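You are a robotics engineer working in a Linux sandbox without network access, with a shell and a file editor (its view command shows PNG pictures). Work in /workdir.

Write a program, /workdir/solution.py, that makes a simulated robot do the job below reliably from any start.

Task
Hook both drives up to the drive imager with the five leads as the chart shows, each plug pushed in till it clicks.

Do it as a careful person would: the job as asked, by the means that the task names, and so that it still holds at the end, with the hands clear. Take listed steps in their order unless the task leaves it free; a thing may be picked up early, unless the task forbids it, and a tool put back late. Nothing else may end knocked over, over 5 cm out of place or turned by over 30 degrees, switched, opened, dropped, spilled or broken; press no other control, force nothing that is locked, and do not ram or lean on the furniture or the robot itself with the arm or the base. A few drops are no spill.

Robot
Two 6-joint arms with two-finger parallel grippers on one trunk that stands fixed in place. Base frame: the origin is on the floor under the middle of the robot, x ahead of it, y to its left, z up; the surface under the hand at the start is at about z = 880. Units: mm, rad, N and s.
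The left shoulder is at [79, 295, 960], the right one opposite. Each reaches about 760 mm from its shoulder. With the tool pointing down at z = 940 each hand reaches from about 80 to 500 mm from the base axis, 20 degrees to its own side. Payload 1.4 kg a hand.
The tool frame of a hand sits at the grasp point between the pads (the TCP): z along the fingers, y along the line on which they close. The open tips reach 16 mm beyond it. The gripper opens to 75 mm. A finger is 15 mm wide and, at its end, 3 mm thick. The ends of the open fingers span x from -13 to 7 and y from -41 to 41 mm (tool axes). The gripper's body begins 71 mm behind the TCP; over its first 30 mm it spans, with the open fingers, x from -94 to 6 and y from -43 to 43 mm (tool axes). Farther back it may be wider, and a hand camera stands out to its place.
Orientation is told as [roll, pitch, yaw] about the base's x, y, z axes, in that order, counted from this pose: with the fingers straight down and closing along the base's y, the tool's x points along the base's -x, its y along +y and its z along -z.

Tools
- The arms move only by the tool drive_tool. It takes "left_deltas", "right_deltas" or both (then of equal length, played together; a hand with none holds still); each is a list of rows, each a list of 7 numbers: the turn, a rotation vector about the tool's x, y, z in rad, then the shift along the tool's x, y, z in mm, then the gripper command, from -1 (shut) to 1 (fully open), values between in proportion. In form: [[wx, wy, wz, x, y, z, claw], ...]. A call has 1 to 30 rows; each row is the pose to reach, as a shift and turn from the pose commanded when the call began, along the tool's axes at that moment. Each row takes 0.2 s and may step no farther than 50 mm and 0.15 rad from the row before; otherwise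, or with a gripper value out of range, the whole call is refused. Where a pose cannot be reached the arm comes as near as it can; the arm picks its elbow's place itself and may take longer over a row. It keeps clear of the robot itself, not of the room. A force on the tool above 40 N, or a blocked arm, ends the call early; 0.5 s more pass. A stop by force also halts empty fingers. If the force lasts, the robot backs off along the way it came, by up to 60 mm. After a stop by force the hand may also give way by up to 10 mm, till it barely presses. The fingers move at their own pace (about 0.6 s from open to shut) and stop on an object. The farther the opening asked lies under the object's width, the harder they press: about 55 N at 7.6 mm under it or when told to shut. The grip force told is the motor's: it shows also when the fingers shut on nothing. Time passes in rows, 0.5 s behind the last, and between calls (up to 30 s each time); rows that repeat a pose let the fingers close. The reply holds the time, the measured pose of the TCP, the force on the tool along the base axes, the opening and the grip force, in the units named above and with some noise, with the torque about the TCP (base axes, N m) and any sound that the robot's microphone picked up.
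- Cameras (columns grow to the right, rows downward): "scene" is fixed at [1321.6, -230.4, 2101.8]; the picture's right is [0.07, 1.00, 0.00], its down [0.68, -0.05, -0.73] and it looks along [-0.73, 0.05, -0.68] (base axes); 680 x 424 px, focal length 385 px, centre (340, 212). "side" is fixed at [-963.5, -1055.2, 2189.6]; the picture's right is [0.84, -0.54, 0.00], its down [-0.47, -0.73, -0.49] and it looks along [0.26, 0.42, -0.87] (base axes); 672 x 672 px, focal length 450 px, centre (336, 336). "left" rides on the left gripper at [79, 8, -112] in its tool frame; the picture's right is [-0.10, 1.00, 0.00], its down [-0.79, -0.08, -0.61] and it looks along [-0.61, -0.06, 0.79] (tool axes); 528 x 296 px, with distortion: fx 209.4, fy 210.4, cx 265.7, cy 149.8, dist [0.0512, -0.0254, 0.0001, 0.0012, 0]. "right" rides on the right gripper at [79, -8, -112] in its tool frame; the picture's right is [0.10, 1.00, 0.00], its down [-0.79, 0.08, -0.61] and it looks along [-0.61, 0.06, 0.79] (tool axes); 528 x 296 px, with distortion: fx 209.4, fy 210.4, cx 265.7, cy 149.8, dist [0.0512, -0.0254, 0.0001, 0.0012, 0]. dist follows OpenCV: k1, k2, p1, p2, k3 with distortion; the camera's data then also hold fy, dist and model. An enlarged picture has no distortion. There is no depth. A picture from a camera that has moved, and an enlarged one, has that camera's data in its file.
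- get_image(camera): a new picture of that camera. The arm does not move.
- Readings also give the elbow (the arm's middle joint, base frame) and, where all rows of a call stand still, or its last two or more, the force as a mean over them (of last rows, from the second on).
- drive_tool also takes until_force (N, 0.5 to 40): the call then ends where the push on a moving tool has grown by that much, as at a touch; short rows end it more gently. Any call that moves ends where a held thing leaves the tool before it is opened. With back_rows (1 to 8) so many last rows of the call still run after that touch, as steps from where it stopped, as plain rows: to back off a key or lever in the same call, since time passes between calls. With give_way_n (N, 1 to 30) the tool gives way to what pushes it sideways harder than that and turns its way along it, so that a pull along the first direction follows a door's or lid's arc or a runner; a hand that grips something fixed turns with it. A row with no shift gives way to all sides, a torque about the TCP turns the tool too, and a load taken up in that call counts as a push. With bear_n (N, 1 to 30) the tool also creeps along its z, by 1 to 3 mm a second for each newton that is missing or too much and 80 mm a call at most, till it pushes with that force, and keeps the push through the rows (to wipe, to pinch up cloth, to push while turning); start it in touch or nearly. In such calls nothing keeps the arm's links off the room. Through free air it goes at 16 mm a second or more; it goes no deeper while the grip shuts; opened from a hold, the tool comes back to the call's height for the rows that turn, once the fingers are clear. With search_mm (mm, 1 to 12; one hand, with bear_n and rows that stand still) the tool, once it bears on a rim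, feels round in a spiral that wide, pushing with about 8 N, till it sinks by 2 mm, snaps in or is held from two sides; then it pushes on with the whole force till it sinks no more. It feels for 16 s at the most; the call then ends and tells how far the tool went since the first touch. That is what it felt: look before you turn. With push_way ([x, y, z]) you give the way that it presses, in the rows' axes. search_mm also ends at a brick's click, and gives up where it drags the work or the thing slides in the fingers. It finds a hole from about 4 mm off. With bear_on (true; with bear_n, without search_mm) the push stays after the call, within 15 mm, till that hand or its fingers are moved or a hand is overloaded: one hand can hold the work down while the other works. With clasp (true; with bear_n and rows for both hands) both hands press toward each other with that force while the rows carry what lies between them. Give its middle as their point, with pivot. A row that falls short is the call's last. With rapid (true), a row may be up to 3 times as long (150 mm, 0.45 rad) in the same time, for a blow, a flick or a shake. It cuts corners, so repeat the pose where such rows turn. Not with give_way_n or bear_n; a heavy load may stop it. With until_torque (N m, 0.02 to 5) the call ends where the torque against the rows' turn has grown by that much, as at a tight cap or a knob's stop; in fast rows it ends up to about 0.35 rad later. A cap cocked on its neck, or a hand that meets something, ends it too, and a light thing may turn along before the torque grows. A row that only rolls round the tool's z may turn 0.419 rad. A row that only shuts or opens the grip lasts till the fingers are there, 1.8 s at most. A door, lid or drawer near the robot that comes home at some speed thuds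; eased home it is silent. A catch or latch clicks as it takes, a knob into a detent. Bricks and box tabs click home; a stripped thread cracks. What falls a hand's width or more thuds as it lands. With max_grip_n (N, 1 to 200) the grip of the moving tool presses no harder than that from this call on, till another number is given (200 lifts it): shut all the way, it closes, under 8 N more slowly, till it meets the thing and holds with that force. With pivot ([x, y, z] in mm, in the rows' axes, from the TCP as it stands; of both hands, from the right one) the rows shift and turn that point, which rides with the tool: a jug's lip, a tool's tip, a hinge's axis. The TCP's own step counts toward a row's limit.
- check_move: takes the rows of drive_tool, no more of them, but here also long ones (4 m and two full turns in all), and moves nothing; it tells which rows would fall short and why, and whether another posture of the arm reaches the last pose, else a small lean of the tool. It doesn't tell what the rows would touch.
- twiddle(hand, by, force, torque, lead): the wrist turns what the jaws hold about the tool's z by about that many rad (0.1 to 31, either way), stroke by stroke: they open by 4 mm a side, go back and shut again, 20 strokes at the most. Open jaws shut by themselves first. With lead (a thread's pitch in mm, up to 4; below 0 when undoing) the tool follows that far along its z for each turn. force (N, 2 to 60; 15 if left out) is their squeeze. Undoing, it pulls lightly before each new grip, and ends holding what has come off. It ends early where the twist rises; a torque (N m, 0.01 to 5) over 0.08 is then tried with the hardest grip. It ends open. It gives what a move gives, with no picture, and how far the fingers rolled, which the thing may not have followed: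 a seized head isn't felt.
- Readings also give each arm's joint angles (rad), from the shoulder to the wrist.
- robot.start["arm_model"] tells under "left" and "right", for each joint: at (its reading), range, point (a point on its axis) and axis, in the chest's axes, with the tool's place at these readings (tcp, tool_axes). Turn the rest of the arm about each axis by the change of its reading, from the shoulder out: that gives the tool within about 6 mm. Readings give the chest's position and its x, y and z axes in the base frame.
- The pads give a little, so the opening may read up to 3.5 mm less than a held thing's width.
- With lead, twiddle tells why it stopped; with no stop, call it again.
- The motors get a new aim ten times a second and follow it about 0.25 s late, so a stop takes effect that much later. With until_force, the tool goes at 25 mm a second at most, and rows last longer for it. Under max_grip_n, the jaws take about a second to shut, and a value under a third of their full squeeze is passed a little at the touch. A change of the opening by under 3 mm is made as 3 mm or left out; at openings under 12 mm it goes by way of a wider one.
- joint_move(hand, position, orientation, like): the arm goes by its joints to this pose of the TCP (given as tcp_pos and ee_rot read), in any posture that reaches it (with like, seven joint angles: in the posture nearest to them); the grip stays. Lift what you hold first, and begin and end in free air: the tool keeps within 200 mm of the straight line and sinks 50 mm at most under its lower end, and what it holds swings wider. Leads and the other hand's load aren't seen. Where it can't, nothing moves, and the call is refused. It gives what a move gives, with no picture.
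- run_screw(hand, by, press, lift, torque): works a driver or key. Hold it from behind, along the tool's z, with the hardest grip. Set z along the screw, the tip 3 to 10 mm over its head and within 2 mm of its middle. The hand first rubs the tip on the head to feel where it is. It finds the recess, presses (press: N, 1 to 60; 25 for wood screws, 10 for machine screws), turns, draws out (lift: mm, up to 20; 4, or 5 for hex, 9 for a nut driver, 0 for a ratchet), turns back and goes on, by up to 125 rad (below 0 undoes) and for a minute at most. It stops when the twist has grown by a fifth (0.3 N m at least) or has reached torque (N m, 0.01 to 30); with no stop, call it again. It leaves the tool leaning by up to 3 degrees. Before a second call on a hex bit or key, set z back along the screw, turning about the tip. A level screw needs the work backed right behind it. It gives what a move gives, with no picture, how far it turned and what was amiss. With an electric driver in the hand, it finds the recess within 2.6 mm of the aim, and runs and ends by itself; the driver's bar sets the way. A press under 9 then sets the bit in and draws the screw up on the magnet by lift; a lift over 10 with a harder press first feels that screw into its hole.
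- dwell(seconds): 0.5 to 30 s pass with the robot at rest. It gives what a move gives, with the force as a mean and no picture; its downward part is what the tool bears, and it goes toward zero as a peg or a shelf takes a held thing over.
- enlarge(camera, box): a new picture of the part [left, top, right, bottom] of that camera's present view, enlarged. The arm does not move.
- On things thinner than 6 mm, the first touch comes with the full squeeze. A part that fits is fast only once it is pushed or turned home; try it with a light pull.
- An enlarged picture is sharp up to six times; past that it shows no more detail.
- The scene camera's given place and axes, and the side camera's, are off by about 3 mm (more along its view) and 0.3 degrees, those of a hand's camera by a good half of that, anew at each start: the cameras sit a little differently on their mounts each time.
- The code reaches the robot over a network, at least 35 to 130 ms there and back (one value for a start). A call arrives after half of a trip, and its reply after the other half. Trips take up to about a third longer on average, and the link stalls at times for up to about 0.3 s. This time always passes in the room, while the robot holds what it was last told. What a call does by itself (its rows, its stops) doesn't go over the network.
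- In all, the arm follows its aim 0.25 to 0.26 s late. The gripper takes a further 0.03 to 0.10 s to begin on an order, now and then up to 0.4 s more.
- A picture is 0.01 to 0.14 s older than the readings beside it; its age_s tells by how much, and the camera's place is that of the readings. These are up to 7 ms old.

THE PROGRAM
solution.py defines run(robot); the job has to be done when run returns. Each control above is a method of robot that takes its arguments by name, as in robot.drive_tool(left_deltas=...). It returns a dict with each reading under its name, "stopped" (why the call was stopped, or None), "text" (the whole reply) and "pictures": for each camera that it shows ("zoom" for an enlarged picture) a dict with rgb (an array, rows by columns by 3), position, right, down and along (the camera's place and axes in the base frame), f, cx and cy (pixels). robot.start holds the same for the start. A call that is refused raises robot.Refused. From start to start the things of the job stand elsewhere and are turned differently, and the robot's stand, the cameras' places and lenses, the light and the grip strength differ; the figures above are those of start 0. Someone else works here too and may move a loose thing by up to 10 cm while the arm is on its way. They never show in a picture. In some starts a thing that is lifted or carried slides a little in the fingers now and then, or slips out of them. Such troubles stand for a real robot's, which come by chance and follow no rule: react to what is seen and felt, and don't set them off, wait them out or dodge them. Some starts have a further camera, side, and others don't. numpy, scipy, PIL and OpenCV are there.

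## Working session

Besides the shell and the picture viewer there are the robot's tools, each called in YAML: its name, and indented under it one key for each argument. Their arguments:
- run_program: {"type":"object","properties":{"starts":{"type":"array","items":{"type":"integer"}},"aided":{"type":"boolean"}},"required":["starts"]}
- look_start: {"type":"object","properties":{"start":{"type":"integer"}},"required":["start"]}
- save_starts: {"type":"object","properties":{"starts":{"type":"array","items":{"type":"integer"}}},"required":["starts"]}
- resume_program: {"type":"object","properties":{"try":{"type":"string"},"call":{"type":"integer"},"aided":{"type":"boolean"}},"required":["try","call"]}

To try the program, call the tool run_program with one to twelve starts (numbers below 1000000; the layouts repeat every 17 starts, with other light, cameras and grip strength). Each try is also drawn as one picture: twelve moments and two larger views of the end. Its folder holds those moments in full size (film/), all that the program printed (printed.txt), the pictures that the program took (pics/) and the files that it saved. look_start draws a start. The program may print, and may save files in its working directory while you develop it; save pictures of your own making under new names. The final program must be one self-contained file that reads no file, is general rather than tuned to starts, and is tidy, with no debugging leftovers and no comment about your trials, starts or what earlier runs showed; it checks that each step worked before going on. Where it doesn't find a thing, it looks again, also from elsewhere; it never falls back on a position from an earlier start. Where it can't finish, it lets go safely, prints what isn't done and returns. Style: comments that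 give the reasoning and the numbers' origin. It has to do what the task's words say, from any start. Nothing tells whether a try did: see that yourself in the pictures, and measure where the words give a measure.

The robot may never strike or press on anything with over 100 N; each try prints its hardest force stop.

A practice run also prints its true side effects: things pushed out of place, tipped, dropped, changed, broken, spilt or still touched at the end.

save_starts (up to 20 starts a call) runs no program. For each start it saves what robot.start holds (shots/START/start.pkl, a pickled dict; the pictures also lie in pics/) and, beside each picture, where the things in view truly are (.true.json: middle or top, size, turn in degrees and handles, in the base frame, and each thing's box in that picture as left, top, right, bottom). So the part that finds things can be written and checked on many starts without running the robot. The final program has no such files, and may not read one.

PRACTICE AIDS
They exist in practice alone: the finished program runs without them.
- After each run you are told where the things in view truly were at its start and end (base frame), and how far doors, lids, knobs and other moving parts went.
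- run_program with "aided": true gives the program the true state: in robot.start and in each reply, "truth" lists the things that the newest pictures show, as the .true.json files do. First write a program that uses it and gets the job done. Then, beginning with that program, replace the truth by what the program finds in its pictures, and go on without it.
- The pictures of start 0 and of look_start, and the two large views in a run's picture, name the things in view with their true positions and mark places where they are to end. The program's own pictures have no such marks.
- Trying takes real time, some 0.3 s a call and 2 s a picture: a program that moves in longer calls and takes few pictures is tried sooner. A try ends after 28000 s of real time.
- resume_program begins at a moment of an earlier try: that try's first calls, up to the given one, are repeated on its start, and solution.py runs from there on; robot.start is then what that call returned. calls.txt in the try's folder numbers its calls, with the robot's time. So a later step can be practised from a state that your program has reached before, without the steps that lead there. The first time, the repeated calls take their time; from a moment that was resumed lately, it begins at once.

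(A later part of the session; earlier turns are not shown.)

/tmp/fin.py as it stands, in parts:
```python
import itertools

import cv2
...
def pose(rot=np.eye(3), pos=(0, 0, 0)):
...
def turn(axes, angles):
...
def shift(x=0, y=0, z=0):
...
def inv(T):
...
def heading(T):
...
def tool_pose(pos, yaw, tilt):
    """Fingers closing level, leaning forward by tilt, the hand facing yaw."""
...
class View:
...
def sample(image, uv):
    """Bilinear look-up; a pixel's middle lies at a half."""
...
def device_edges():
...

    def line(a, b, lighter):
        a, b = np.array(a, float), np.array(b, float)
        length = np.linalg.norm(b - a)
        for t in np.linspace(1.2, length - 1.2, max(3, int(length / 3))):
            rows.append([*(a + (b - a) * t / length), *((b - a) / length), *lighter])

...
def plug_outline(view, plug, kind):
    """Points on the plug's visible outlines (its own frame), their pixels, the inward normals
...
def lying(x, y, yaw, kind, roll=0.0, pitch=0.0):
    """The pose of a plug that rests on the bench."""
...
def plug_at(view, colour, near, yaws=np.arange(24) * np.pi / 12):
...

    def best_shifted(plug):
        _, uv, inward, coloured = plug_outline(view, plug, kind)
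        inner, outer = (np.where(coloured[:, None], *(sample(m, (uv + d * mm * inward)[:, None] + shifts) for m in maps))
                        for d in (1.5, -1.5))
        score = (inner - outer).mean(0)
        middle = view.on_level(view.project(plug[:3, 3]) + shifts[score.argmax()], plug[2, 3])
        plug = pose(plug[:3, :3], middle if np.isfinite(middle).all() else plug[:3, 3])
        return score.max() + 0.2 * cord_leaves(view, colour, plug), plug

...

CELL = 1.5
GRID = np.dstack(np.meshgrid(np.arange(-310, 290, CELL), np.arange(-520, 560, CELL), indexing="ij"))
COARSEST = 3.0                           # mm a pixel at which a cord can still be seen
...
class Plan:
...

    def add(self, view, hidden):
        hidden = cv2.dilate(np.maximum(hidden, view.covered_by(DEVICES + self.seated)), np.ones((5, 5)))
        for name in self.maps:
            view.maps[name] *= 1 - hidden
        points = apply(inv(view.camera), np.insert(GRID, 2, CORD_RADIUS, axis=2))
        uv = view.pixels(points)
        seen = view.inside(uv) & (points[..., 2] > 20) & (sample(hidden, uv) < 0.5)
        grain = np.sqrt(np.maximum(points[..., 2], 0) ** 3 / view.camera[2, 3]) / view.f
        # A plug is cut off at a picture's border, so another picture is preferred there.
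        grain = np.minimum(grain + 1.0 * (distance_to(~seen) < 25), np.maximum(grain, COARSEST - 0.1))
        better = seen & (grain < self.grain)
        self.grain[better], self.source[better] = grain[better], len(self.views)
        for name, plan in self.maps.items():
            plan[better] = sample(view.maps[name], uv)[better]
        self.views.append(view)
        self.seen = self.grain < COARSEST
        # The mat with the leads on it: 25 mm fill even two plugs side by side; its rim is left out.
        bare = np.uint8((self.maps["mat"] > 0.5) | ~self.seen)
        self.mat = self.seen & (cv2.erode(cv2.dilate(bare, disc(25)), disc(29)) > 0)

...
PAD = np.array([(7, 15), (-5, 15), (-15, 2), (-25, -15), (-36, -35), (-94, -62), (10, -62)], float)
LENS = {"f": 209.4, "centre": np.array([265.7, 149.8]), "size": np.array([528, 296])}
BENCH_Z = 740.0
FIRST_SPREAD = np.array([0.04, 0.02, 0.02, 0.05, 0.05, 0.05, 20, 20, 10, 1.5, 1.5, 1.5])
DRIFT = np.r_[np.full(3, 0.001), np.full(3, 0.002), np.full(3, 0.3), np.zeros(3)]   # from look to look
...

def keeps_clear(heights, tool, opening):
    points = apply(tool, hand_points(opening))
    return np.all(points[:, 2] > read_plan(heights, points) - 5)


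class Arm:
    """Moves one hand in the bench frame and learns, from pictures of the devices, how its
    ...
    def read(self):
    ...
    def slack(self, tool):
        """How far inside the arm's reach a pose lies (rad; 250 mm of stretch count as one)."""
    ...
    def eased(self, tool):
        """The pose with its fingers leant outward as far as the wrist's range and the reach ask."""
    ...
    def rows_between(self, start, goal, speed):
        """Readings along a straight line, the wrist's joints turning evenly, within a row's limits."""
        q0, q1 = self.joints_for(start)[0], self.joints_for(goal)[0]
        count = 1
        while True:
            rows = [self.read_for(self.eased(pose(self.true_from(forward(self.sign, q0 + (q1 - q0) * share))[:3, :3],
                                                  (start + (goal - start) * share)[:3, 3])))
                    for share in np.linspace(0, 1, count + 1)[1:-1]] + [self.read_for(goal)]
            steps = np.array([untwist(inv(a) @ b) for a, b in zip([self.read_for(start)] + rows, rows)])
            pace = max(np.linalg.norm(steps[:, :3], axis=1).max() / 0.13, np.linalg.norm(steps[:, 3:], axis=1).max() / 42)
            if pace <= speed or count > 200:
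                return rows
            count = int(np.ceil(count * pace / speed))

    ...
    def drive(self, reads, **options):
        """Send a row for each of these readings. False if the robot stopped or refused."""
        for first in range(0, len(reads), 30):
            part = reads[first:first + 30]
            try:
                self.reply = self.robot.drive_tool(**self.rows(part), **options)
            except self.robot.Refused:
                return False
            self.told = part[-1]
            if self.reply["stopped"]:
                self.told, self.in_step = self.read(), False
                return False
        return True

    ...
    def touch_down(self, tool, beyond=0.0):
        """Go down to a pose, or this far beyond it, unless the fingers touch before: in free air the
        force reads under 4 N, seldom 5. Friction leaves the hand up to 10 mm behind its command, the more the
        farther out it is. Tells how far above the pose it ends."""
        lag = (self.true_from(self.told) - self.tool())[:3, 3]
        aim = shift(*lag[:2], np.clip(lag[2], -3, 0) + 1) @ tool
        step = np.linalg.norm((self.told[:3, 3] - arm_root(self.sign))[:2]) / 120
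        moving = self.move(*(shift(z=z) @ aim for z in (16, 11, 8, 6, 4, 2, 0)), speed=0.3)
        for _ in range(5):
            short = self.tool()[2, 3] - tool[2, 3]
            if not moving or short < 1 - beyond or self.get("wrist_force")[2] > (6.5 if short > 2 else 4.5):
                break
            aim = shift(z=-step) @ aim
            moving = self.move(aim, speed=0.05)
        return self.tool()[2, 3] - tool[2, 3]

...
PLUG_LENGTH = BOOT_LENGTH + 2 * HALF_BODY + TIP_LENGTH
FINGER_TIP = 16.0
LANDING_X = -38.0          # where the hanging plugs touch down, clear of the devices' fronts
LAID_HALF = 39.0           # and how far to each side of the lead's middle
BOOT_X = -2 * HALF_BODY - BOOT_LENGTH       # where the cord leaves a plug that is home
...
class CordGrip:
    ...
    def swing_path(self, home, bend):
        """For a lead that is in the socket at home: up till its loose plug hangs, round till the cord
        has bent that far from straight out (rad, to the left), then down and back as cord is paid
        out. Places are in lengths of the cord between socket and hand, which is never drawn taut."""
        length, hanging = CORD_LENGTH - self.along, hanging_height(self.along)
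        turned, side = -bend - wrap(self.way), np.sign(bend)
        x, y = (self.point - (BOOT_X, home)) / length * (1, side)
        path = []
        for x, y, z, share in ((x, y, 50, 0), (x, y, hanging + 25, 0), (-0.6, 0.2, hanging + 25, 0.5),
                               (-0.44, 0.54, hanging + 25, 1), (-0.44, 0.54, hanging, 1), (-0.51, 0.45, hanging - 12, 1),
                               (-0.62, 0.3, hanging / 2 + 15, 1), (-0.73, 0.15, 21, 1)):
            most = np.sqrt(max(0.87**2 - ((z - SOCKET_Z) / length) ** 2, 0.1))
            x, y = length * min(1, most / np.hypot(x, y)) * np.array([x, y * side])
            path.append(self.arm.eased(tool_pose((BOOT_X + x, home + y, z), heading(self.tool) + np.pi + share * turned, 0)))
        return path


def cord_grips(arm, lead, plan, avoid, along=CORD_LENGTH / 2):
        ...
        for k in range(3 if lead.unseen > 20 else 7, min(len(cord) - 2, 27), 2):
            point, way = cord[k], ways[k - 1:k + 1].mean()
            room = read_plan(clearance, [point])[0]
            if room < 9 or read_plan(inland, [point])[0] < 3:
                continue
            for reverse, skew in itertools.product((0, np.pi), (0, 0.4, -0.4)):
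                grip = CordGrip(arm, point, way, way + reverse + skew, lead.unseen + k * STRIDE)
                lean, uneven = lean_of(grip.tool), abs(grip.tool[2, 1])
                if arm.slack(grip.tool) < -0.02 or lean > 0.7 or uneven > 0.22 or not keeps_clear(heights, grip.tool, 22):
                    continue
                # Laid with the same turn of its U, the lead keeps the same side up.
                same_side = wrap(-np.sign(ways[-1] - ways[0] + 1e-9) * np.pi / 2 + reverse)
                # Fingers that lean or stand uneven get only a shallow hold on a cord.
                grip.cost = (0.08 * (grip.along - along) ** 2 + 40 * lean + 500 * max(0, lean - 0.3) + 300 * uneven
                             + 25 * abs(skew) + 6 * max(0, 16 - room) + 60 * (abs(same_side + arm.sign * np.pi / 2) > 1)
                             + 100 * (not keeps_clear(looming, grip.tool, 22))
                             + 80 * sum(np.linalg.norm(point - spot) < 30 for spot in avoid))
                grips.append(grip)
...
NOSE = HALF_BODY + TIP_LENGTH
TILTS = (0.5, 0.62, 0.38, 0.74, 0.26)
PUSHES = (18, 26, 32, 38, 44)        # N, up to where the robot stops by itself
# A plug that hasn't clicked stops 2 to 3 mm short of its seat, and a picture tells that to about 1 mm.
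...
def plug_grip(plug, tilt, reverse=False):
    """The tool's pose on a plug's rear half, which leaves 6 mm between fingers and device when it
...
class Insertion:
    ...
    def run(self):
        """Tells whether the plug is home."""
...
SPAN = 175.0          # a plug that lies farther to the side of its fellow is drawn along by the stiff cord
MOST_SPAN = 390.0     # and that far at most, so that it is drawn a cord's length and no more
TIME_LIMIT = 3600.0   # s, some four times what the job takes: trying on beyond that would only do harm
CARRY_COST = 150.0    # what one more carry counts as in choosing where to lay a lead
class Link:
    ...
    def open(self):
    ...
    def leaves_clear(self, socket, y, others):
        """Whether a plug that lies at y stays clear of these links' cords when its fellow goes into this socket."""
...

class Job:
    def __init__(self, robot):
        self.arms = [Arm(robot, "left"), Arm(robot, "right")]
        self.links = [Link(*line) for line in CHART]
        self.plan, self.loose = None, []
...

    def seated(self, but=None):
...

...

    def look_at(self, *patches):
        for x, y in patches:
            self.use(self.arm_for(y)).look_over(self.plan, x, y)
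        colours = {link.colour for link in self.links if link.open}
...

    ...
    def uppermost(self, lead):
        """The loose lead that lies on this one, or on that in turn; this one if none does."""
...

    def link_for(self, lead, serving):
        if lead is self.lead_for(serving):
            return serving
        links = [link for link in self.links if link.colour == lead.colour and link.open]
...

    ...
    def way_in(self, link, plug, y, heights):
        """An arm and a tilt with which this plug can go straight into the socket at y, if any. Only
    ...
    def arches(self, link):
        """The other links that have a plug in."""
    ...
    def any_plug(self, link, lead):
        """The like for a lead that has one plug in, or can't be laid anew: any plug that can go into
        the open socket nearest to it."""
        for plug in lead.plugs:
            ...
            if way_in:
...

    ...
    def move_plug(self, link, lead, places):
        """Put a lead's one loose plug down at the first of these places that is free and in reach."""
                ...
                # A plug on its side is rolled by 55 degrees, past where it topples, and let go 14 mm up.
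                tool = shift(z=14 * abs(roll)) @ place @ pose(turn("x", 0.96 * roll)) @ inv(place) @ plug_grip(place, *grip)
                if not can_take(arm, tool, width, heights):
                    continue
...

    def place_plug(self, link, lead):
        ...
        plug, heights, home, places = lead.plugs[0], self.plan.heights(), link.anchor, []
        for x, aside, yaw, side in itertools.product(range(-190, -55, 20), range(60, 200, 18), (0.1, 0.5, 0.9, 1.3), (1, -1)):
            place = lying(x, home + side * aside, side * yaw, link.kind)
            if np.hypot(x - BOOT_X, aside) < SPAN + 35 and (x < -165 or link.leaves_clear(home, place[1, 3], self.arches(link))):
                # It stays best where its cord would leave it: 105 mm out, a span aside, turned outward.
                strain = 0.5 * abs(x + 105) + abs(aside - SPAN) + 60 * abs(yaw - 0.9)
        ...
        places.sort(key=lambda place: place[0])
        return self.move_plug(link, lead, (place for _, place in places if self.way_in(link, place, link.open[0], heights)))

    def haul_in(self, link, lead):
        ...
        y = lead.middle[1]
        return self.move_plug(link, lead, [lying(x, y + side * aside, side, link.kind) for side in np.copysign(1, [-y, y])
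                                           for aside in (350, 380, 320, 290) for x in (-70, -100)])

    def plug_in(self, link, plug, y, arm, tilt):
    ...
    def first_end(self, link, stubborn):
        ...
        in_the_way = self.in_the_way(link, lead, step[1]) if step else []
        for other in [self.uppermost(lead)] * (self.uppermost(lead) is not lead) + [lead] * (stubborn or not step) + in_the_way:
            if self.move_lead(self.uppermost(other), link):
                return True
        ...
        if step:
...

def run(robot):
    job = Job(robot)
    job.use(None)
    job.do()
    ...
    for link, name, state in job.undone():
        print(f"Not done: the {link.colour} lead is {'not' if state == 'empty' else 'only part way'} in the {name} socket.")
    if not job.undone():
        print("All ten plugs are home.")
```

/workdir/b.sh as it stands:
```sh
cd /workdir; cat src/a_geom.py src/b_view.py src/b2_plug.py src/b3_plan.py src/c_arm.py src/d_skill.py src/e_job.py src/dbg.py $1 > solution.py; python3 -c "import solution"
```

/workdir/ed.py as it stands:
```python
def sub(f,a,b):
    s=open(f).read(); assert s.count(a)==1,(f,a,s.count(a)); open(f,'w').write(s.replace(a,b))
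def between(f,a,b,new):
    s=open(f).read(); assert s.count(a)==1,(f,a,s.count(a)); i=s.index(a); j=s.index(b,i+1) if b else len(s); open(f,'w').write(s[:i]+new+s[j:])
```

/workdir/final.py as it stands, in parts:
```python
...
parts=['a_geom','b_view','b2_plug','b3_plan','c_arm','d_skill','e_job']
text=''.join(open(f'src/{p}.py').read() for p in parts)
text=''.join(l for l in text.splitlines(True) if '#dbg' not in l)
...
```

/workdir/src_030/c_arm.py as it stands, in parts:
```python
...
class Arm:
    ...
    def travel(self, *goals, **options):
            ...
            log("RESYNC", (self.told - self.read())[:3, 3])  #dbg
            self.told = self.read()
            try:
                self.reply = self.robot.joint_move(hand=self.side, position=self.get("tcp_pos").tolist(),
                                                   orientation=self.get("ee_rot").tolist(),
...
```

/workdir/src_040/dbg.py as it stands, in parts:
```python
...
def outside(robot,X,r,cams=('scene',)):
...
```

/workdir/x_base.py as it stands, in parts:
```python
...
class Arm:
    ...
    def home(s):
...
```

```bash
cd /workdir && cat > /tmp/e2.py <<'EOF'
import sys; sys.path.insert(0,'/workdir')
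from ed import *
A,B,B2,B3,C,D,E=[f'src/{p}.py' for p in ['a_geom','b_view','b2_plug','b3_plan','c_arm','d_skill','e_job']]
sub(A,'import itertools\n','''"""Hooks both drives up to the drive imager with the five leads of the chart.

The arms' readings are some millimetres and degrees out, and a socket allows for about one
millimetre. So all work is done in a frame fixed to the devices, and each arm keeps learning its
errors from how their edges lie in its hand camera's pictures. For each lead in turn the program
  1. looks over the bench and finds the loose plugs and their cords,
  2. if need be, lays the lead, and what is in its way, anew in front of the sockets,
  3. takes each plug, lines it up with its socket by sight and pushes till it clicks.
At the end it looks at all ten sockets and makes good what isn't home.
Lengths are in mm, angles in rad and forces in N.
"""
import itertools
''')
sub(B,'''    def line(a, b, lighter):
''','''    def line(a, b, lighter):
        """A point every 3 mm, clear of the corners."""
''')
sub(B2,'''    def best_shifted(plug):
        _, uv, inward, coloured = plug_outline(view, plug, kind)
        inner, outer = (np.where(coloured[:, None], *(sample(m, (uv + d * mm * inward)[:, None] + shifts) for m in maps))
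                        for d in (1.5, -1.5))
''','''    def best_shifted(plug):
        """The guess moved to where its outline has most colour just inside and least just outside."""
        _, uv, inward, coloured = plug_outline(view, plug, kind)
        inner, outer = (np.where(coloured[:, None], *(sample(m, line[:, None] + shifts) for m in maps))
                        for line in (uv + 1.5 * mm * inward, uv - 1.5 * mm * inward))
''')
sub(B3,'''    def add(self, view, hidden):
''','''    def add(self, view, hidden):
        """Take over from this picture the cells that it shows more sharply than those before it."""
''')
sub(B3,'CELL = 1.5\n','CELL = 1.5                               # the plan\'s cell: a cord is almost three of them wide\n')
sub(C,'''LENS = {"f": 209.4, "centre": np.array([265.7, 149.8]), "size": np.array([528, 296])}
BENCH_Z = 740.0
FIRST_SPREAD''','''# The hand cameras' nominal lens; it only picks the part to enlarge, whose picture has its own data.
LENS = {"f": 209.4, "centre": np.array([265.7, 149.8]), "size": np.array([528, 296])}
BENCH_Z = 740.0      # a desk's height: a first guess, which the pictures then correct
# How unsure an arm's errors (see Arm.errors) are at first: its readings are out by 2 to 6 degrees.
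FIRST_SPREAD''')
sub(C,'''def keeps_clear(heights, tool, opening):
''','''def keeps_clear(heights, tool, opening):
    """Whether the hand, in this pose, stays above all that stands on the bench."""
''')
sub(C,'''            pace = max(np.linalg.norm(steps[:, :3], axis=1).max() / 0.13, np.linalg.norm(steps[:, 3:], axis=1).max() / 42)
''','''            # A row may go 0.15 rad and 50 mm; a seventh of that is kept to spare.
            pace = (np.linalg.norm(steps.reshape(-1, 2, 3), axis=2) / (0.13, 42)).max()
''')
sub(C,'''            self.told, self.in_step = self.read(), False
            try:
''','''            self.told = self.read()
            try:
''')
sub(C,'''  #dbg
                pass
''','''  #dbg
                self.in_step = False
''')
sub(C,'''        force reads under 4 N, seldom 5. Friction leaves the hand up to 10 mm behind its command, the more the
        farther out it is. Tells how far above the pose it ends."""''','''        force reads under 4 N, seldom 5. Friction leaves the hand up to 10 mm behind its command, the
        more the farther out it is. Tells how far above the pose it ends."""''')
sub(D,'''                               (-0.44, 0.54, hanging + 25, 1), (-0.44, 0.54, hanging, 1), (-0.51, 0.45, hanging - 12, 1),
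                               (-0.62, 0.3, hanging / 2 + 15, 1), (-0.73, 0.15, 21, 1)):
''','''                               (-0.44, 0.54, hanging + 25, 1), (-0.44, 0.54, hanging, 1),
                               (-0.51, 0.45, hanging - 12, 1), (-0.62, 0.3, hanging / 2 + 15, 1), (-0.73, 0.15, 21, 1)):
''')
sub(D,'''            path.append(self.arm.eased(tool_pose((BOOT_X + x, home + y, z), heading(self.tool) + np.pi + share * turned, 0)))
''','''            yaw = heading(self.tool) + np.pi + share * turned
            path.append(self.arm.eased(tool_pose((BOOT_X + x, home + y, z), yaw, 0)))
''')
sub(D,'''                if arm.slack(grip.tool) < -0.02 or lean > 0.7 or uneven > 0.22 or not keeps_clear(heights, grip.tool, 22):
''','''                if (arm.slack(grip.tool) < -0.02 or lean > 0.7 or uneven > 0.22
                        or not keeps_clear(heights, grip.tool, 22)):
''')
sub(D,'FINGER_TIP = 16.0\n','FINGER_TIP = 16.0          # how far the fingers reach beyond the TCP\n')
sub(D,'TILTS = (0.5, 0.62, 0.38, 0.74, 0.26)\n','''# How far the fingers lean forward on a plug, the best first: the wrist then stays within its range.
TILTS = (0.5, 0.62, 0.38, 0.74, 0.26)
''')
sub(E,'''class Job:
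''','''class Job:
    """Chooses, from a fresh plan of the bench each time, the next step toward the chart's hook-up."""

''')
sub(E,'''    def look_at(self, *patches):
''','''    def look_at(self, *patches):
        """Add these patches to the plan, and find in it the leads that are still wanted."""
''')
sub(E,'''    def link_for(self, lead, serving):
''','''    def link_for(self, lead, serving):
        """The link that a loose lead is meant for, while this one is being served."""
''')
sub(E,'''                tool = shift(z=14 * abs(roll)) @ place @ pose(turn("x", 0.96 * roll)) @ inv(place) @ plug_grip(place, *grip)
''','''                rolled = shift(z=14 * abs(roll)) @ place @ pose(turn("x", 0.96 * roll))
                tool = rolled @ inv(place) @ plug_grip(place, *grip)
''')
sub(E,'''        for x, aside, yaw, side in itertools.product(range(-190, -55, 20), range(60, 200, 18), (0.1, 0.5, 0.9, 1.3), (1, -1)):
            place = lying(x, home + side * aside, side * yaw, link.kind)
            if np.hypot(x - BOOT_X, aside) < SPAN + 35 and (x < -165 or link.leaves_clear(home, place[1, 3], self.arches(link))):
''','''        choices = range(-190, -55, 20), range(60, 200, 18), (0.1, 0.5, 0.9, 1.3), (1, -1)
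        for x, aside, yaw, side in itertools.product(*choices):
            place = lying(x, home + side * aside, side * yaw, link.kind)
            clear = x < -165 or link.leaves_clear(home, place[1, 3], self.arches(link))
            if clear and np.hypot(x - BOOT_X, aside) < SPAN + 35:
''')
sub(E,'''        return self.move_plug(link, lead, (place for _, place in places if self.way_in(link, place, link.open[0], heights)))
''','''        usable = (place for _, place in places if self.way_in(link, place, link.open[0], heights))
        return self.move_plug(link, lead, usable)
''')
sub(E,'''        return self.move_plug(link, lead, [lying(x, y + side * aside, side, link.kind) for side in np.copysign(1, [-y, y])
                                           for aside in (350, 380, 320, 290) for x in (-70, -100)])
''','''        places = [lying(x, y + side * aside, side, link.kind)
                  for side in np.copysign(1, [-y, y]) for aside in (350, 380, 320, 290) for x in (-70, -100)]
        return self.move_plug(link, lead, places)
''')
sub(E,'''        for other in [self.uppermost(lead)] * (self.uppermost(lead) is not lead) + [lead] * (stubborn or not step) + in_the_way:
''','''        on_top = self.uppermost(lead)
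        for other in [on_top] * (on_top is not lead) + [lead] * (stubborn or not step) + in_the_way:
''')
sub(E,'''        """The like for a lead that has one plug in, or can't be laid anew: any plug that can go into
        the open socket nearest to it."""''','''        """For a lead that has one plug in, or can't be laid anew: any plug that can go into the open
        socket nearest to it, with that socket, the arm and the tilt."""''')
sub(E,'''def run(robot):
''','''def run(robot):
    """Do the job and end with both hands open and parked."""
''')
sub(E,'''        print(f"Not done: the {link.colour} lead is {'not' if state == 'empty' else 'only part way'} in the {name} socket.")
''','''        how = "not" if state == "empty" else "only part way"
        print(f"Not done: the {link.colour} lead is {how} in the {name} socket.")
''')
sub(E,'''TIME_LIMIT = 3600.0   # s, some four times what the job takes: trying on beyond that would only do harm''','''TIME_LIMIT = 3600.0   # s: six minutes a plug, after which trying on would only do harm''')
EOF
python3 /tmp/e2.py && python3 final.py /tmp/fin.py && sh b.sh && grep -n -i -E "trial|start [0-9]|run [0-9]|earlier|debug|dbg|todo" /tmp/fin.py; grep -n "print(" /tmp/fin.py
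```

```text
undefined set()
unused []
unused attrs []
1853 lines; 0 over 120
1804:            print(f"Had to break off {step.__name__}: {error!r}")
1851:        print(f"Not done: the {link.colour} lead is {how} in the {name} socket.")
1853:        print("All ten plugs are home.")
```

```bash
cd /workdir && python3 - <<'EOF'
from ed import *
sub('src/d_skill.py',"# How far the fingers lean forward on a plug, the best first: the wrist then stays within its range.\n","# How far the fingers lean forward on a plug, the best first: at 0.5 their slanting front edge (see\n# PAD) stands upright, clear of the device's top.\n")
EOF
python3 final.py /tmp/fin.py && sh b.sh
```

```text
undefined set()
unused []
unused attrs []
1854 lines; 0 over 120
```

run_program:
  starts: [71,66,67,70,77,84,88,101,111,128,137,1000]

```text
start 71: the program ran to its end; ended at 811 s after 662 calls; force stops 0; side effects: wrig power b a on the floor; wrig power b b on the floor; picture: runs/042_start71/film.png
truly, at the start (base frame, mm): red data lead middle [364.0, -42.0, 743.0]; red data plug middle [460.0, -49.0, 745.0], turned -111.0 degrees; red data plug middle [439.0, -102.0, 745.0], turned -111.0 degrees; yellow power lead middle [639.0, 427.0, 743.0]; yellow power plug middle [735.0, 420.0, 745.0], turned -110.0 degrees; yellow power plug middle [716.0, 368.0, 745.0], turned -110.0 degrees; green serial lead middle [358.0, 73.0, 744.0]; green serial plug middle [455.0, 75.0, 746.0], turned -106.0 degrees; green serial plug middle [438.0, 21.0, 745.0], turned -105.0 degrees; yellow power lead middle [676.0, -359.0, 742.0]; yellow power plug middle [736.0, -283.0, 745.0], turned -55.0 degrees; yellow power plug middle [768.0, -329.0, 745.0], turned -55.0 degrees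; blue data lead middle [388.0, 104.0, 743.0]; blue data plug middle [447.0, 178.0, 745.0], turned -60.0 degrees; blue data plug middle [484.0, 132.0, 745.0], turned -57.0 degrees; laser printer middle [590.0, -820.0, 1005.0], turned 0.0 degrees
truly, at the end (base frame, mm): red data lead middle [432.0, 192.0, 759.0]; red data plug middle [516.0, 275.0, 776.0], turned -90.0 degrees; red data plug middle [516.0, 108.0, 776.0], turned -91.0 degrees; yellow power lead middle [431.0, 235.0, 760.0]; yellow power plug middle [516.0, 314.0, 775.0], turned -90.0 degrees; yellow power plug middle [516.0, 155.0, 776.0], turned -91.0 degrees; green serial lead middle [434.0, 155.0, 758.0]; green serial plug middle [516.0, 242.0, 776.0], turned -90.0 degrees; green serial plug middle [516.0, 68.0, 776.0], turned -90.0 degrees; yellow power lead middle [129.0, -344.0, 10.0]; yellow power plug middle [186.0, -322.0, 8.0], turned 116.0 degrees; yellow power plug middle [196.0, -413.0, 6.0], turned 31.0 degrees; blue data lead middle [428.0, -95.0, 759.0]; blue data plug middle [516.0, -27.0, 776.0], turned -90.0 degrees; blue data plug middle [516.0, -164.0, 776.0], turned -90.0 degrees
Not done: the yellow lead is not in the imager target power socket.
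Not done: the yellow lead is not in the target power socket.

start 66: the program ran to its end; ended at 856 s after 600 calls; force stops 2, the hardest at 40 N; side effects: none; picture: runs/042_start66/film.png
truly, at the start (base frame, mm): red data lead middle [289.0, 91.0, 744.0]; red data plug middle [384.0, 114.0, 746.0], turned -93.0 degrees; red data plug middle [378.0, 58.0, 745.0], turned -92.0 degrees; yellow power lead middle [615.0, 457.0, 743.0]; yellow power plug middle [708.0, 482.0, 745.0], turned -92.0 degrees; yellow power plug middle [707.0, 426.0, 745.0], turned -92.0 degrees; green serial lead middle [355.0, 107.0, 743.0]; green serial plug middle [440.0, 151.0, 745.0], turned -79.0 degrees; green serial plug middle [451.0, 96.0, 745.0], turned -79.0 degrees; yellow power lead middle [438.0, -264.0, 743.0]; yellow power plug middle [527.0, -226.0, 745.0], turned -83.0 degrees; yellow power plug middle [533.0, -281.0, 745.0], turned -83.0 degrees; blue data lead middle [391.0, 277.0, 743.0]; blue data plug middle [477.0, 321.0, 745.0], turned -79.0 degrees; blue data plug middle [487.0, 266.0, 745.0], turned -79.0 degrees; plug-in power module middle [370.0, 673.0, 763.0], turned -90.0 degrees
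truly, at the end (base frame, mm): red data lead middle [432.0, 239.0, 763.0]; red data plug middle [516.0, 158.0, 776.0], turned 89.0 degrees; red data plug middle [516.0, 324.0, 776.0], turned 91.0 degrees; yellow power lead middle [431.0, 284.0, 762.0]; yellow power plug middle [516.0, 364.0, 776.0], turned -90.0 degrees; yellow power plug middle [516.0, 205.0, 776.0], turned -91.0 degrees; green serial lead middle [433.0, 204.0, 759.0]; green serial plug middle [516.0, 292.0, 775.0], turned -90.0 degrees; green serial plug middle [516.0, 118.0, 776.0], turned -90.0 degrees; yellow power lead middle [428.0, -1.0, 761.0]; yellow power plug middle [516.0, 70.0, 776.0], turned -89.0 degrees; yellow power plug middle [516.0, -70.0, 775.0], turned -90.0 degrees; blue data lead middle [428.0, -46.0, 765.0]; blue data plug middle [516.0, -114.0, 776.0], turned 90.0 degrees; blue data plug middle [516.0, 23.0, 776.0], turned 90.0 degrees
All ten plugs are home.

start 67: the program ran to its end; ended at 793 s after 556 calls; force stops 0; side effects: none; picture: runs/042_start67/film.png
truly, at the start (base frame, mm): red data lead middle [252.0, -16.0, 743.0]; red data plug middle [346.0, 6.0, 745.0], turned -94.0 degrees; red data plug middle [343.0, -50.0, 745.0], turned -94.0 degrees; yellow power lead middle [352.0, 465.0, 743.0]; yellow power plug middle [449.0, 471.0, 745.0], turned -104.0 degrees; yellow power plug middle [436.0, 416.0, 745.0], turned -103.0 degrees; green serial lead middle [339.0, 67.0, 743.0]; green serial plug middle [435.0, 94.0, 745.0], turned -95.0 degrees; green serial plug middle [431.0, 38.0, 745.0], turned -95.0 degrees; yellow power lead middle [392.0, -338.0, 743.0]; yellow power plug middle [457.0, -267.0, 745.0], turned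 -59.0 degrees; yellow power plug middle [486.0, -314.0, 745.0], turned -59.0 degrees; blue data lead middle [236.0, 94.0, 742.0]; blue data plug middle [327.0, 122.0, 745.0], turned -90.0 degrees; blue data plug middle [329.0, 66.0, 746.0], turned -91.0 degrees; plug-in power module middle [320.0, 624.0, 763.0], turned -90.0 degrees
truly, at the end (base frame, mm): red data lead middle [382.0, 190.0, 762.0]; red data plug middle [466.0, 275.0, 776.0], turned -89.0 degrees; red data plug middle [466.0, 108.0, 776.0], turned -91.0 degrees; yellow power lead middle [380.0, 235.0, 762.0]; yellow power plug middle [466.0, 314.0, 775.0], turned -90.0 degrees; yellow power plug middle [466.0, 155.0, 776.0], turned -90.0 degrees; green serial lead middle [383.0, 152.0, 760.0]; green serial plug middle [465.0, 242.0, 776.0], turned -90.0 degrees; green serial plug middle [466.0, 68.0, 776.0], turned -90.0 degrees; yellow power lead middle [379.0, -52.0, 760.0]; yellow power plug middle [466.0, 20.0, 776.0], turned -90.0 degrees; yellow power plug middle [466.0, -120.0, 776.0], turned -90.0 degrees; blue data lead middle [378.0, -94.0, 766.0]; blue data plug middle [466.0, -164.0, 776.0], turned 89.0 degrees; blue data plug middle [466.0, -27.0, 776.0], turned 90.0 degrees; laser printer cord middle [584.0, -566.0, 937.0]
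All ten plugs are home.

start 70: the program ran to its end; ended at 715 s after 512 calls; force stops 1, the hardest at 40 N; side effects: none; picture: runs/042_start70/film.png
truly, at the start (base frame, mm): red data lead middle [400.0, -205.0, 743.0]; red data plug middle [495.0, -220.0, 745.0], turned -116.0 degrees; yellow power lead middle [520.0, 244.0, 743.0]; yellow power plug middle [601.0, 297.0, 745.0], turned -74.0 degrees; yellow power plug middle [616.0, 243.0, 745.0], turned -74.0 degrees; green serial lead middle [378.0, -95.0, 743.0]; green serial plug middle [460.0, -44.0, 745.0], turned -75.0 degrees; green serial plug middle [474.0, -99.0, 745.0], turned -75.0 degrees; yellow power lead middle [559.0, -458.0, 743.0]; yellow power plug middle [654.0, -437.0, 745.0], turned -94.0 degrees; yellow power plug middle [650.0, -493.0, 745.0], turned -94.0 degrees; blue data lead middle [358.0, 52.0, 743.0]; blue data plug middle [445.0, 94.0, 745.0], turned -81.0 degrees; blue data plug middle [454.0, 39.0, 745.0], turned -81.0 degrees; plug-in power module middle [370.0, 473.0, 763.0], turned -90.0 degrees; purple memory module middle [349.0, 590.0, 760.0], turned -90.0 degrees
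truly, at the end (base frame, mm): red data lead middle [432.0, 41.0, 761.0]; red data plug middle [516.0, 125.0, 776.0], turned -89.0 degrees; red data plug middle [516.0, -42.0, 776.0], turned -91.0 degrees; yellow power lead middle [430.0, 84.0, 761.0]; yellow power plug middle [516.0, 164.0, 776.0], turned -90.0 degrees; yellow power plug middle [516.0, 5.0, 776.0], turned -90.0 degrees; green serial lead middle [433.0, 4.0, 759.0]; green serial plug middle [516.0, 92.0, 776.0], turned -90.0 degrees; green serial plug middle [516.0, -82.0, 776.0], turned -90.0 degrees; yellow power lead middle [429.0, -201.0, 758.0]; yellow power plug middle [516.0, -130.0, 776.0], turned -90.0 degrees; yellow power plug middle [515.0, -270.0, 776.0], turned -90.0 degrees; blue data lead middle [428.0, -245.0, 760.0]; blue data plug middle [516.0, -177.0, 776.0], turned -90.0 degrees; blue data plug middle [516.0, -314.0, 776.0], turned -90.0 degrees; plug-in power module middle [370.0, 473.0, 763.0], turned -90.0 degrees
All ten plugs are home.

start 77: the program ran to its end; ended at 907 s after 616 calls; force stops 1, the hardest at 40 N; side effects: none; picture: runs/042_start77/film.png
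truly, at the start (base frame, mm): red data lead middle [260.0, -65.0, 743.0]; red data plug middle [355.0, -46.0, 745.0], turned -96.0 degrees; red data plug middle [350.0, -101.0, 745.0], turned -95.0 degrees; yellow power lead middle [386.0, 374.0, 743.0]; yellow power plug middle [470.0, 421.0, 745.0], turned -78.0 degrees; yellow power plug middle [482.0, 367.0, 745.0], turned -78.0 degrees; green serial lead middle [341.0, 2.0, 743.0]; green serial plug middle [430.0, 31.0, 745.0], turned -84.0 degrees; green serial plug middle [436.0, -24.0, 745.0], turned -84.0 degrees; yellow power lead middle [409.0, -343.0, 743.0]; yellow power plug middle [501.0, -313.0, 745.0], turned -89.0 degrees; yellow power plug middle [502.0, -369.0, 745.0], turned -89.0 degrees; blue data lead middle [322.0, 135.0, 743.0]; blue data plug middle [418.0, 139.0, 745.0], turned -104.0 degrees; blue data plug middle [405.0, 85.0, 745.0], turned -104.0 degrees
truly, at the end (base frame, mm): red data lead middle [382.0, 142.0, 762.0]; red data plug middle [466.0, 225.0, 776.0], turned -90.0 degrees; red data plug middle [466.0, 58.0, 776.0], turned -91.0 degrees; yellow power lead middle [381.0, 185.0, 761.0]; yellow power plug middle [465.0, 264.0, 776.0], turned -90.0 degrees; yellow power plug middle [466.0, 105.0, 775.0], turned -90.0 degrees; green serial lead middle [383.0, 108.0, 761.0]; green serial plug middle [466.0, 192.0, 776.0], turned -90.0 degrees; green serial plug middle [466.0, 18.0, 776.0], turned -90.0 degrees; yellow power lead middle [379.0, -101.0, 758.0]; yellow power plug middle [466.0, -30.0, 776.0], turned -90.0 degrees; yellow power plug middle [466.0, -170.0, 776.0], turned -90.0 degrees; blue data lead middle [379.0, -145.0, 758.0]; blue data plug middle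 [466.0, -77.0, 776.0], turned -90.0 degrees; blue data plug middle [466.0, -214.0, 775.0], turned -90.0 degrees; plug-in power module middle [320.0, 573.0, 763.0], turned -90.0 degrees
All ten plugs are home.

start 84: the program ran to its end; ended at 819 s after 596 calls; force stops 1, the hardest at 40 N; side effects: none; picture: runs/042_start84/film.png
truly, at the start (base frame, mm): red data lead middle [252.0, -16.0, 743.0]; red data plug middle [346.0, 6.0, 745.0], turned -94.0 degrees; red data plug middle [343.0, -50.0, 745.0], turned -94.0 degrees; yellow power lead middle [352.0, 465.0, 743.0]; yellow power plug middle [449.0, 471.0, 745.0], turned -104.0 degrees; yellow power plug middle [436.0, 416.0, 745.0], turned -103.0 degrees; green serial lead middle [339.0, 67.0, 743.0]; green serial plug middle [435.0, 94.0, 745.0], turned -95.0 degrees; green serial plug middle [431.0, 38.0, 745.0], turned -95.0 degrees; yellow power lead middle [392.0, -338.0, 743.0]; yellow power plug middle [457.0, -267.0, 745.0], turned -59.0 degrees; yellow power plug middle [486.0, -314.0, 745.0], turned -59.0 degrees; blue data lead middle [236.0, 94.0, 742.0]; blue data plug middle [327.0, 122.0, 745.0], turned -90.0 degrees; blue data plug middle [329.0, 66.0, 746.0], turned -91.0 degrees
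truly, at the end (base frame, mm): red data lead middle [382.0, 190.0, 762.0]; red data plug middle [466.0, 275.0, 776.0], turned -89.0 degrees; red data plug middle [466.0, 108.0, 776.0], turned -91.0 degrees; yellow power lead middle [379.0, 235.0, 763.0]; yellow power plug middle [465.0, 314.0, 776.0], turned -90.0 degrees; yellow power plug middle [465.0, 156.0, 776.0], turned -92.0 degrees; green serial lead middle [383.0, 152.0, 759.0]; green serial plug middle [466.0, 242.0, 775.0], turned -90.0 degrees; green serial plug middle [466.0, 68.0, 776.0], turned -90.0 degrees; yellow power lead middle [379.0, -50.0, 759.0]; yellow power plug middle [466.0, 20.0, 776.0], turned -90.0 degrees; yellow power plug middle [466.0, -120.0, 776.0], turned -90.0 degrees; blue data lead middle [378.0, -96.0, 768.0]; blue data plug middle [466.0, -164.0, 776.0], turned 90.0 degrees; blue data plug middle [466.0, -27.0, 776.0], turned 90.0 degrees; laser printer plug middle [630.0, -482.0, 1000.0], turned 0.0 degrees
All ten plugs are home.

start 88: the program ran to its end; ended at 749 s after 567 calls; force stops 0; side effects: none; picture: runs/042_start88/film.png
truly, at the start (base frame, mm): red data lead middle [364.0, -42.0, 743.0]; red data plug middle [460.0, -49.0, 745.0], turned -111.0 degrees; red data plug middle [439.0, -102.0, 745.0], turned -111.0 degrees; yellow power lead middle [639.0, 427.0, 743.0]; yellow power plug middle [735.0, 420.0, 745.0], turned -110.0 degrees; yellow power plug middle [716.0, 368.0, 745.0], turned -110.0 degrees; green serial lead middle [358.0, 73.0, 744.0]; green serial plug middle [455.0, 75.0, 746.0], turned -106.0 degrees; green serial plug middle [438.0, 21.0, 745.0], turned -105.0 degrees; yellow power lead middle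 [676.0, -359.0, 742.0]; yellow power plug middle [736.0, -283.0, 745.0], turned -55.0 degrees; yellow power plug middle [768.0, -329.0, 745.0], turned -55.0 degrees; blue data lead middle [388.0, 104.0, 743.0]; blue data plug middle [447.0, 178.0, 745.0], turned -60.0 degrees; blue data plug middle [484.0, 132.0, 745.0], turned -57.0 degrees; plug-in power module middle [370.0, 623.0, 763.0], turned -90.0 degrees
truly, at the end (base frame, mm): red data lead middle [433.0, 191.0, 759.0]; red data plug middle [516.0, 275.0, 776.0], turned -90.0 degrees; red data plug middle [516.0, 108.0, 776.0], turned -90.0 degrees; yellow power lead middle [431.0, 234.0, 759.0]; yellow power plug middle [516.0, 314.0, 776.0], turned -90.0 degrees; yellow power plug middle [516.0, 155.0, 776.0], turned -90.0 degrees; green serial lead middle [435.0, 154.0, 758.0]; green serial plug middle [516.0, 242.0, 776.0], turned -90.0 degrees; green serial plug middle [516.0, 68.0, 776.0], turned -90.0 degrees; yellow power lead middle [428.0, -51.0, 761.0]; yellow power plug middle [516.0, 20.0, 775.0], turned -89.0 degrees; yellow power plug middle [516.0, -120.0, 776.0], turned -91.0 degrees; blue data lead middle [428.0, -94.0, 762.0]; blue data plug middle [516.0, -27.0, 776.0], turned -90.0 degrees; blue data plug middle [516.0, -164.0, 776.0], turned -90.0 degrees
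All ten plugs are home.

start 101: the program ran to its end; ended at 766 s after 571 calls; force stops 0; side effects: none; picture: runs/042_start101/film.png
truly, at the start (base frame, mm): red data lead middle [252.0, -16.0, 743.0]; red data plug middle [346.0, 6.0, 745.0], turned -94.0 degrees; red data plug middle [343.0, -50.0, 745.0], turned -94.0 degrees; yellow power lead middle [352.0, 465.0, 743.0]; yellow power plug middle [449.0, 471.0, 745.0], turned -104.0 degrees; yellow power plug middle [436.0, 416.0, 745.0], turned -104.0 degrees; green serial lead middle [339.0, 67.0, 743.0]; green serial plug middle [435.0, 93.0, 745.0], turned -95.0 degrees; green serial plug middle [431.0, 38.0, 745.0], turned -95.0 degrees; yellow power lead middle [392.0, -338.0, 743.0]; yellow power plug middle [457.0, -267.0, 745.0], turned -59.0 degrees; yellow power plug middle [486.0, -315.0, 745.0], turned -59.0 degrees; blue data lead middle [236.0, 94.0, 742.0]; blue data plug middle [327.0, 122.0, 745.0], turned -90.0 degrees; blue data plug middle [329.0, 66.0, 746.0], turned -91.0 degrees
truly, at the end (base frame, mm): red data lead middle [383.0, 190.0, 760.0]; red data plug middle [466.0, 275.0, 776.0], turned -89.0 degrees; red data plug middle [466.0, 108.0, 776.0], turned -91.0 degrees; yellow power lead middle [381.0, 235.0, 759.0]; yellow power plug middle [466.0, 314.0, 776.0], turned -90.0 degrees; yellow power plug middle [465.0, 156.0, 775.0], turned -92.0 degrees; green serial lead middle [383.0, 152.0, 760.0]; green serial plug middle [466.0, 242.0, 776.0], turned -90.0 degrees; green serial plug middle [466.0, 68.0, 776.0], turned -90.0 degrees; yellow power lead middle [379.0, -49.0, 760.0]; yellow power plug middle [466.0, 20.0, 776.0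], turned -89.0 degrees; yellow power plug middle [466.0, -120.0, 776.0], turned -91.0 degrees; blue data lead middle [380.0, -93.0, 762.0]; blue data plug middle [466.0, -164.0, 776.0], turned 89.0 degrees; blue data plug middle [466.0, -27.0, 776.0], turned 90.0 degrees; laser printer cord middle [584.0, -566.0, 937.0]
All ten plugs are home.

start 111: the program ran to its end; ended at 680 s after 474 calls; force stops 0; side effects: none; picture: runs/042_start111/film.png
truly, at the start (base frame, mm): red data lead middle [260.0, -65.0, 743.0]; red data plug middle [355.0, -46.0, 745.0], turned -96.0 degrees; red data plug middle [350.0, -101.0, 745.0], turned -95.0 degrees; yellow power lead middle [386.0, 374.0, 743.0]; yellow power plug middle [470.0, 421.0, 745.0], turned -78.0 degrees; yellow power plug middle [482.0, 367.0, 745.0], turned -78.0 degrees; green serial lead middle [341.0, 2.0, 743.0]; green serial plug middle [430.0, 31.0, 745.0], turned -84.0 degrees; green serial plug middle [436.0, -24.0, 745.0], turned -84.0 degrees; yellow power lead middle [409.0, -343.0, 743.0]; yellow power plug middle [501.0, -313.0, 745.0], turned -89.0 degrees; yellow power plug middle [502.0, -369.0, 745.0], turned -89.0 degrees; blue data lead middle [322.0, 135.0, 743.0]; blue data plug middle [418.0, 139.0, 745.0], turned -104.0 degrees; blue data plug middle [405.0, 85.0, 745.0], turned -104.0 degrees; laser printer cord middle [584.0, -616.0, 937.0]
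truly, at the end (base frame, mm): red data lead middle [381.0, 142.0, 765.0]; red data plug middle [466.0, 58.0, 776.0], turned 89.0 degrees; red data plug middle [466.0, 225.0, 776.0], turned 91.0 degrees; yellow power lead middle [380.0, 184.0, 764.0]; yellow power plug middle [466.0, 264.0, 776.0], turned -90.0 degrees; yellow power plug middle [466.0, 105.0, 776.0], turned -90.0 degrees; green serial lead middle [383.0, 108.0, 759.0]; green serial plug middle [466.0, 192.0, 776.0], turned -90.0 degrees; green serial plug middle [466.0, 18.0, 776.0], turned -90.0 degrees; yellow power lead middle [379.0, -100.0, 758.0]; yellow power plug middle [466.0, -30.0, 776.0], turned -90.0 degrees; yellow power plug middle [466.0, -170.0, 775.0], turned -90.0 degrees; blue data lead middle [378.0, -144.0, 759.0]; blue data plug middle [466.0, -77.0, 776.0], turned -90.0 degrees; blue data plug middle [466.0, -214.0, 776.0], turned -90.0 degrees; plug-in power module middle [320.0, 573.0, 763.0], turned -90.0 degrees
All ten plugs are home.

start 128: the program ran to its end; ended at 932 s after 709 calls; force stops 0; side effects: none; picture: runs/042_start128/film.png
truly, at the start (base frame, mm): red data lead middle [260.0, -65.0, 743.0]; red data plug middle [355.0, -46.0, 745.0], turned -96.0 degrees; red data plug middle [350.0, -101.0, 745.0], turned -95.0 degrees; yellow power lead middle [386.0, 374.0, 743.0]; yellow power plug middle [470.0, 421.0, 745.0], turned -78.0 degrees; yellow power plug middle [482.0, 367.0, 745.0], turned -78.0 degrees; green serial lead middle [341.0, 2.0, 743.0]; green serial plug middle [430.0, 31.0, 745.0], turned -84.0 degrees; green serial plug middle [436.0, -24.0, 745.0], turned -84.0 degrees; yellow power lead middle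 [409.0, -343.0, 743.0]; yellow power plug middle [501.0, -313.0, 745.0], turned -89.0 degrees; yellow power plug middle [502.0, -369.0, 745.0], turned -89.0 degrees; blue data lead middle [322.0, 135.0, 743.0]; blue data plug middle [418.0, 139.0, 745.0], turned -104.0 degrees; blue data plug middle [405.0, 85.0, 745.0], turned -104.0 degrees
truly, at the end (base frame, mm): red data lead middle [381.0, 143.0, 765.0]; red data plug middle [466.0, 58.0, 776.0], turned 89.0 degrees; red data plug middle [465.0, 224.0, 776.0], turned 91.0 degrees; yellow power lead middle [380.0, 184.0, 764.0]; yellow power plug middle [466.0, 264.0, 776.0], turned -90.0 degrees; yellow power plug middle [466.0, 105.0, 776.0], turned -91.0 degrees; green serial lead middle [383.0, 107.0, 762.0]; green serial plug middle [466.0, 192.0, 776.0], turned -90.0 degrees; green serial plug middle [466.0, 18.0, 776.0], turned -90.0 degrees; yellow power lead middle [409.0, -343.0, 743.0]; yellow power plug middle [501.0, -313.0, 745.0], turned -89.0 degrees; yellow power plug middle [502.0, -369.0, 745.0], turned -89.0 degrees; blue data lead middle [314.0, -260.0, 743.0]; blue data plug middle [398.0, -229.0, 745.0], turned -91.0 degrees; blue data plug middle [415.0, -281.0, 745.0], turned -88.0 degrees; plug-in power module middle [320.0, 573.0, 763.0], turned -90.0 degrees
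Not done: the yellow lead is not in the imager target power socket.
Not done: the yellow lead is not in the target power socket.
Not done: the blue lead is not in the imager target data socket.
Not done: the blue lead is not in the target data socket.

start 137: the program ran to its end; ended at 851 s after 558 calls; force stops 1, the hardest at 40 N; side effects: none; picture: runs/042_start137/film.png
truly, at the start (base frame, mm): red data lead middle [283.0, -25.0, 743.0]; red data plug middle [379.0, -31.0, 745.0], turned -110.0 degrees; red data plug middle [359.0, -84.0, 745.0], turned -110.0 degrees; yellow power lead middle [358.0, 404.0, 743.0]; yellow power plug middle [449.0, 370.0, 745.0], turned -127.0 degrees; yellow power plug middle [415.0, 325.0, 745.0], turned -127.0 degrees; green serial lead middle [287.0, 68.0, 743.0]; green serial plug middle [379.0, 98.0, 745.0], turned -88.0 degrees; green serial plug middle [380.0, 42.0, 745.0], turned -88.0 degrees; yellow power lead middle [463.0, -304.0, 743.0]; yellow power plug middle [556.0, -278.0, 745.0], turned -91.0 degrees; yellow power plug middle [555.0, -334.0, 745.0], turned -91.0 degrees; blue data lead middle [286.0, 173.0, 743.0]; blue data plug middle [379.0, 197.0, 745.0], turned -92.0 degrees; blue data plug middle [377.0, 141.0, 745.0], turned -92.0 degrees
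truly, at the end (base frame, mm): red data lead middle [382.0, 191.0, 759.0]; red data plug middle [466.0, 275.0, 776.0], turned -90.0 degrees; red data plug middle [466.0, 108.0, 776.0], turned -91.0 degrees; yellow power lead middle [382.0, 234.0, 758.0]; yellow power plug middle [466.0, 314.0, 776.0], turned -90.0 degrees; yellow power plug middle [466.0, 155.0, 776.0], turned -90.0 degrees; green serial lead middle [384.0, 154.0, 757.0]; green serial plug middle [466.0, 242.0, 775.0], turned -90.0 degrees; green serial plug middle [466.0, 68.0, 776.0], turned -90.0 degrees; yellow power lead middle [380.0, -51.0, 758.0]; yellow power plug middle [466.0, 20.0, 775.0], turned -90.0 degrees; yellow power plug middle [466.0, -120.0, 776.0], turned -90.0 degrees; blue data lead middle [378.0, -95.0, 759.0]; blue data plug middle [466.0, -27.0, 776.0], turned -90.0 degrees; blue data plug middle [466.0, -164.0, 776.0], turned -90.0 degrees; laser printer plug middle [630.0, -483.0, 1000.0], turned 0.0 degrees
All ten plugs are home.

start 1000: the program ran to its end; ended at 691 s after 507 calls; force stops 0; side effects: none; picture: runs/042_start1000/film.png
truly, at the start (base frame, mm): red data lead middle [303.0, -152.0, 743.0]; red data plug middle [394.0, -120.0, 745.0], turned -87.0 degrees; red data plug middle [396.0, -176.0, 745.0], turned -87.0 degrees; yellow power lead middle [534.0, 341.0, 743.0]; yellow power plug middle [621.0, 383.0, 745.0], turned -81.0 degrees; yellow power plug middle [630.0, 328.0, 745.0], turned -81.0 degrees; green serial lead middle [347.0, -21.0, 743.0]; green serial plug middle [440.0, 3.0, 745.0], turned -92.0 degrees; green serial plug middle [438.0, -53.0, 745.0], turned -92.0 degrees; yellow power lead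 middle [484.0, -412.0, 743.0]; yellow power plug middle [577.0, -387.0, 745.0], turned -92.0 degrees; yellow power plug middle [575.0, -443.0, 745.0], turned -92.0 degrees; blue data lead middle [348.0, 123.0, 743.0]; blue data plug middle [439.0, 153.0, 745.0], turned -88.0 degrees; blue data plug middle [441.0, 97.0, 745.0], turned -88.0 degrees; plug-in power module middle [320.0, 523.0, 763.0], turned -90.0 degrees
truly, at the end (base frame, mm): red data lead middle [383.0, 91.0, 758.0]; red data plug middle [466.0, 175.0, 776.0], turned -89.0 degrees; yellow power lead middle [382.0, 134.0, 759.0]; yellow power plug middle [466.0, 214.0, 776.0], turned -90.0 degrees; yellow power plug middle [466.0, 55.0, 776.0], turned -91.0 degrees; green serial lead middle [384.0, 56.0, 757.0]; green serial plug middle [465.0, 142.0, 775.0], turned -90.0 degrees; green serial plug middle [466.0, -32.0, 776.0], turned -90.0 degrees; yellow power lead middle [379.0, -151.0, 758.0]; yellow power plug middle [466.0, -80.0, 775.0], turned -90.0 degrees; yellow power plug middle [466.0, -220.0, 775.0], turned -90.0 degrees; blue data lead middle [378.0, -196.0, 759.0]; blue data plug middle [465.0, -127.0, 775.0], turned -89.0 degrees; blue data plug middle [466.0, -264.0, 776.0], turned -90.0 degrees; plug-in power module middle [320.0, 523.0, 763.0], turned -90.0 degrees; slim graphics card middle [465.0, 520.0, 783.0], turned -90.0 degrees
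All ten plugs are home.
```

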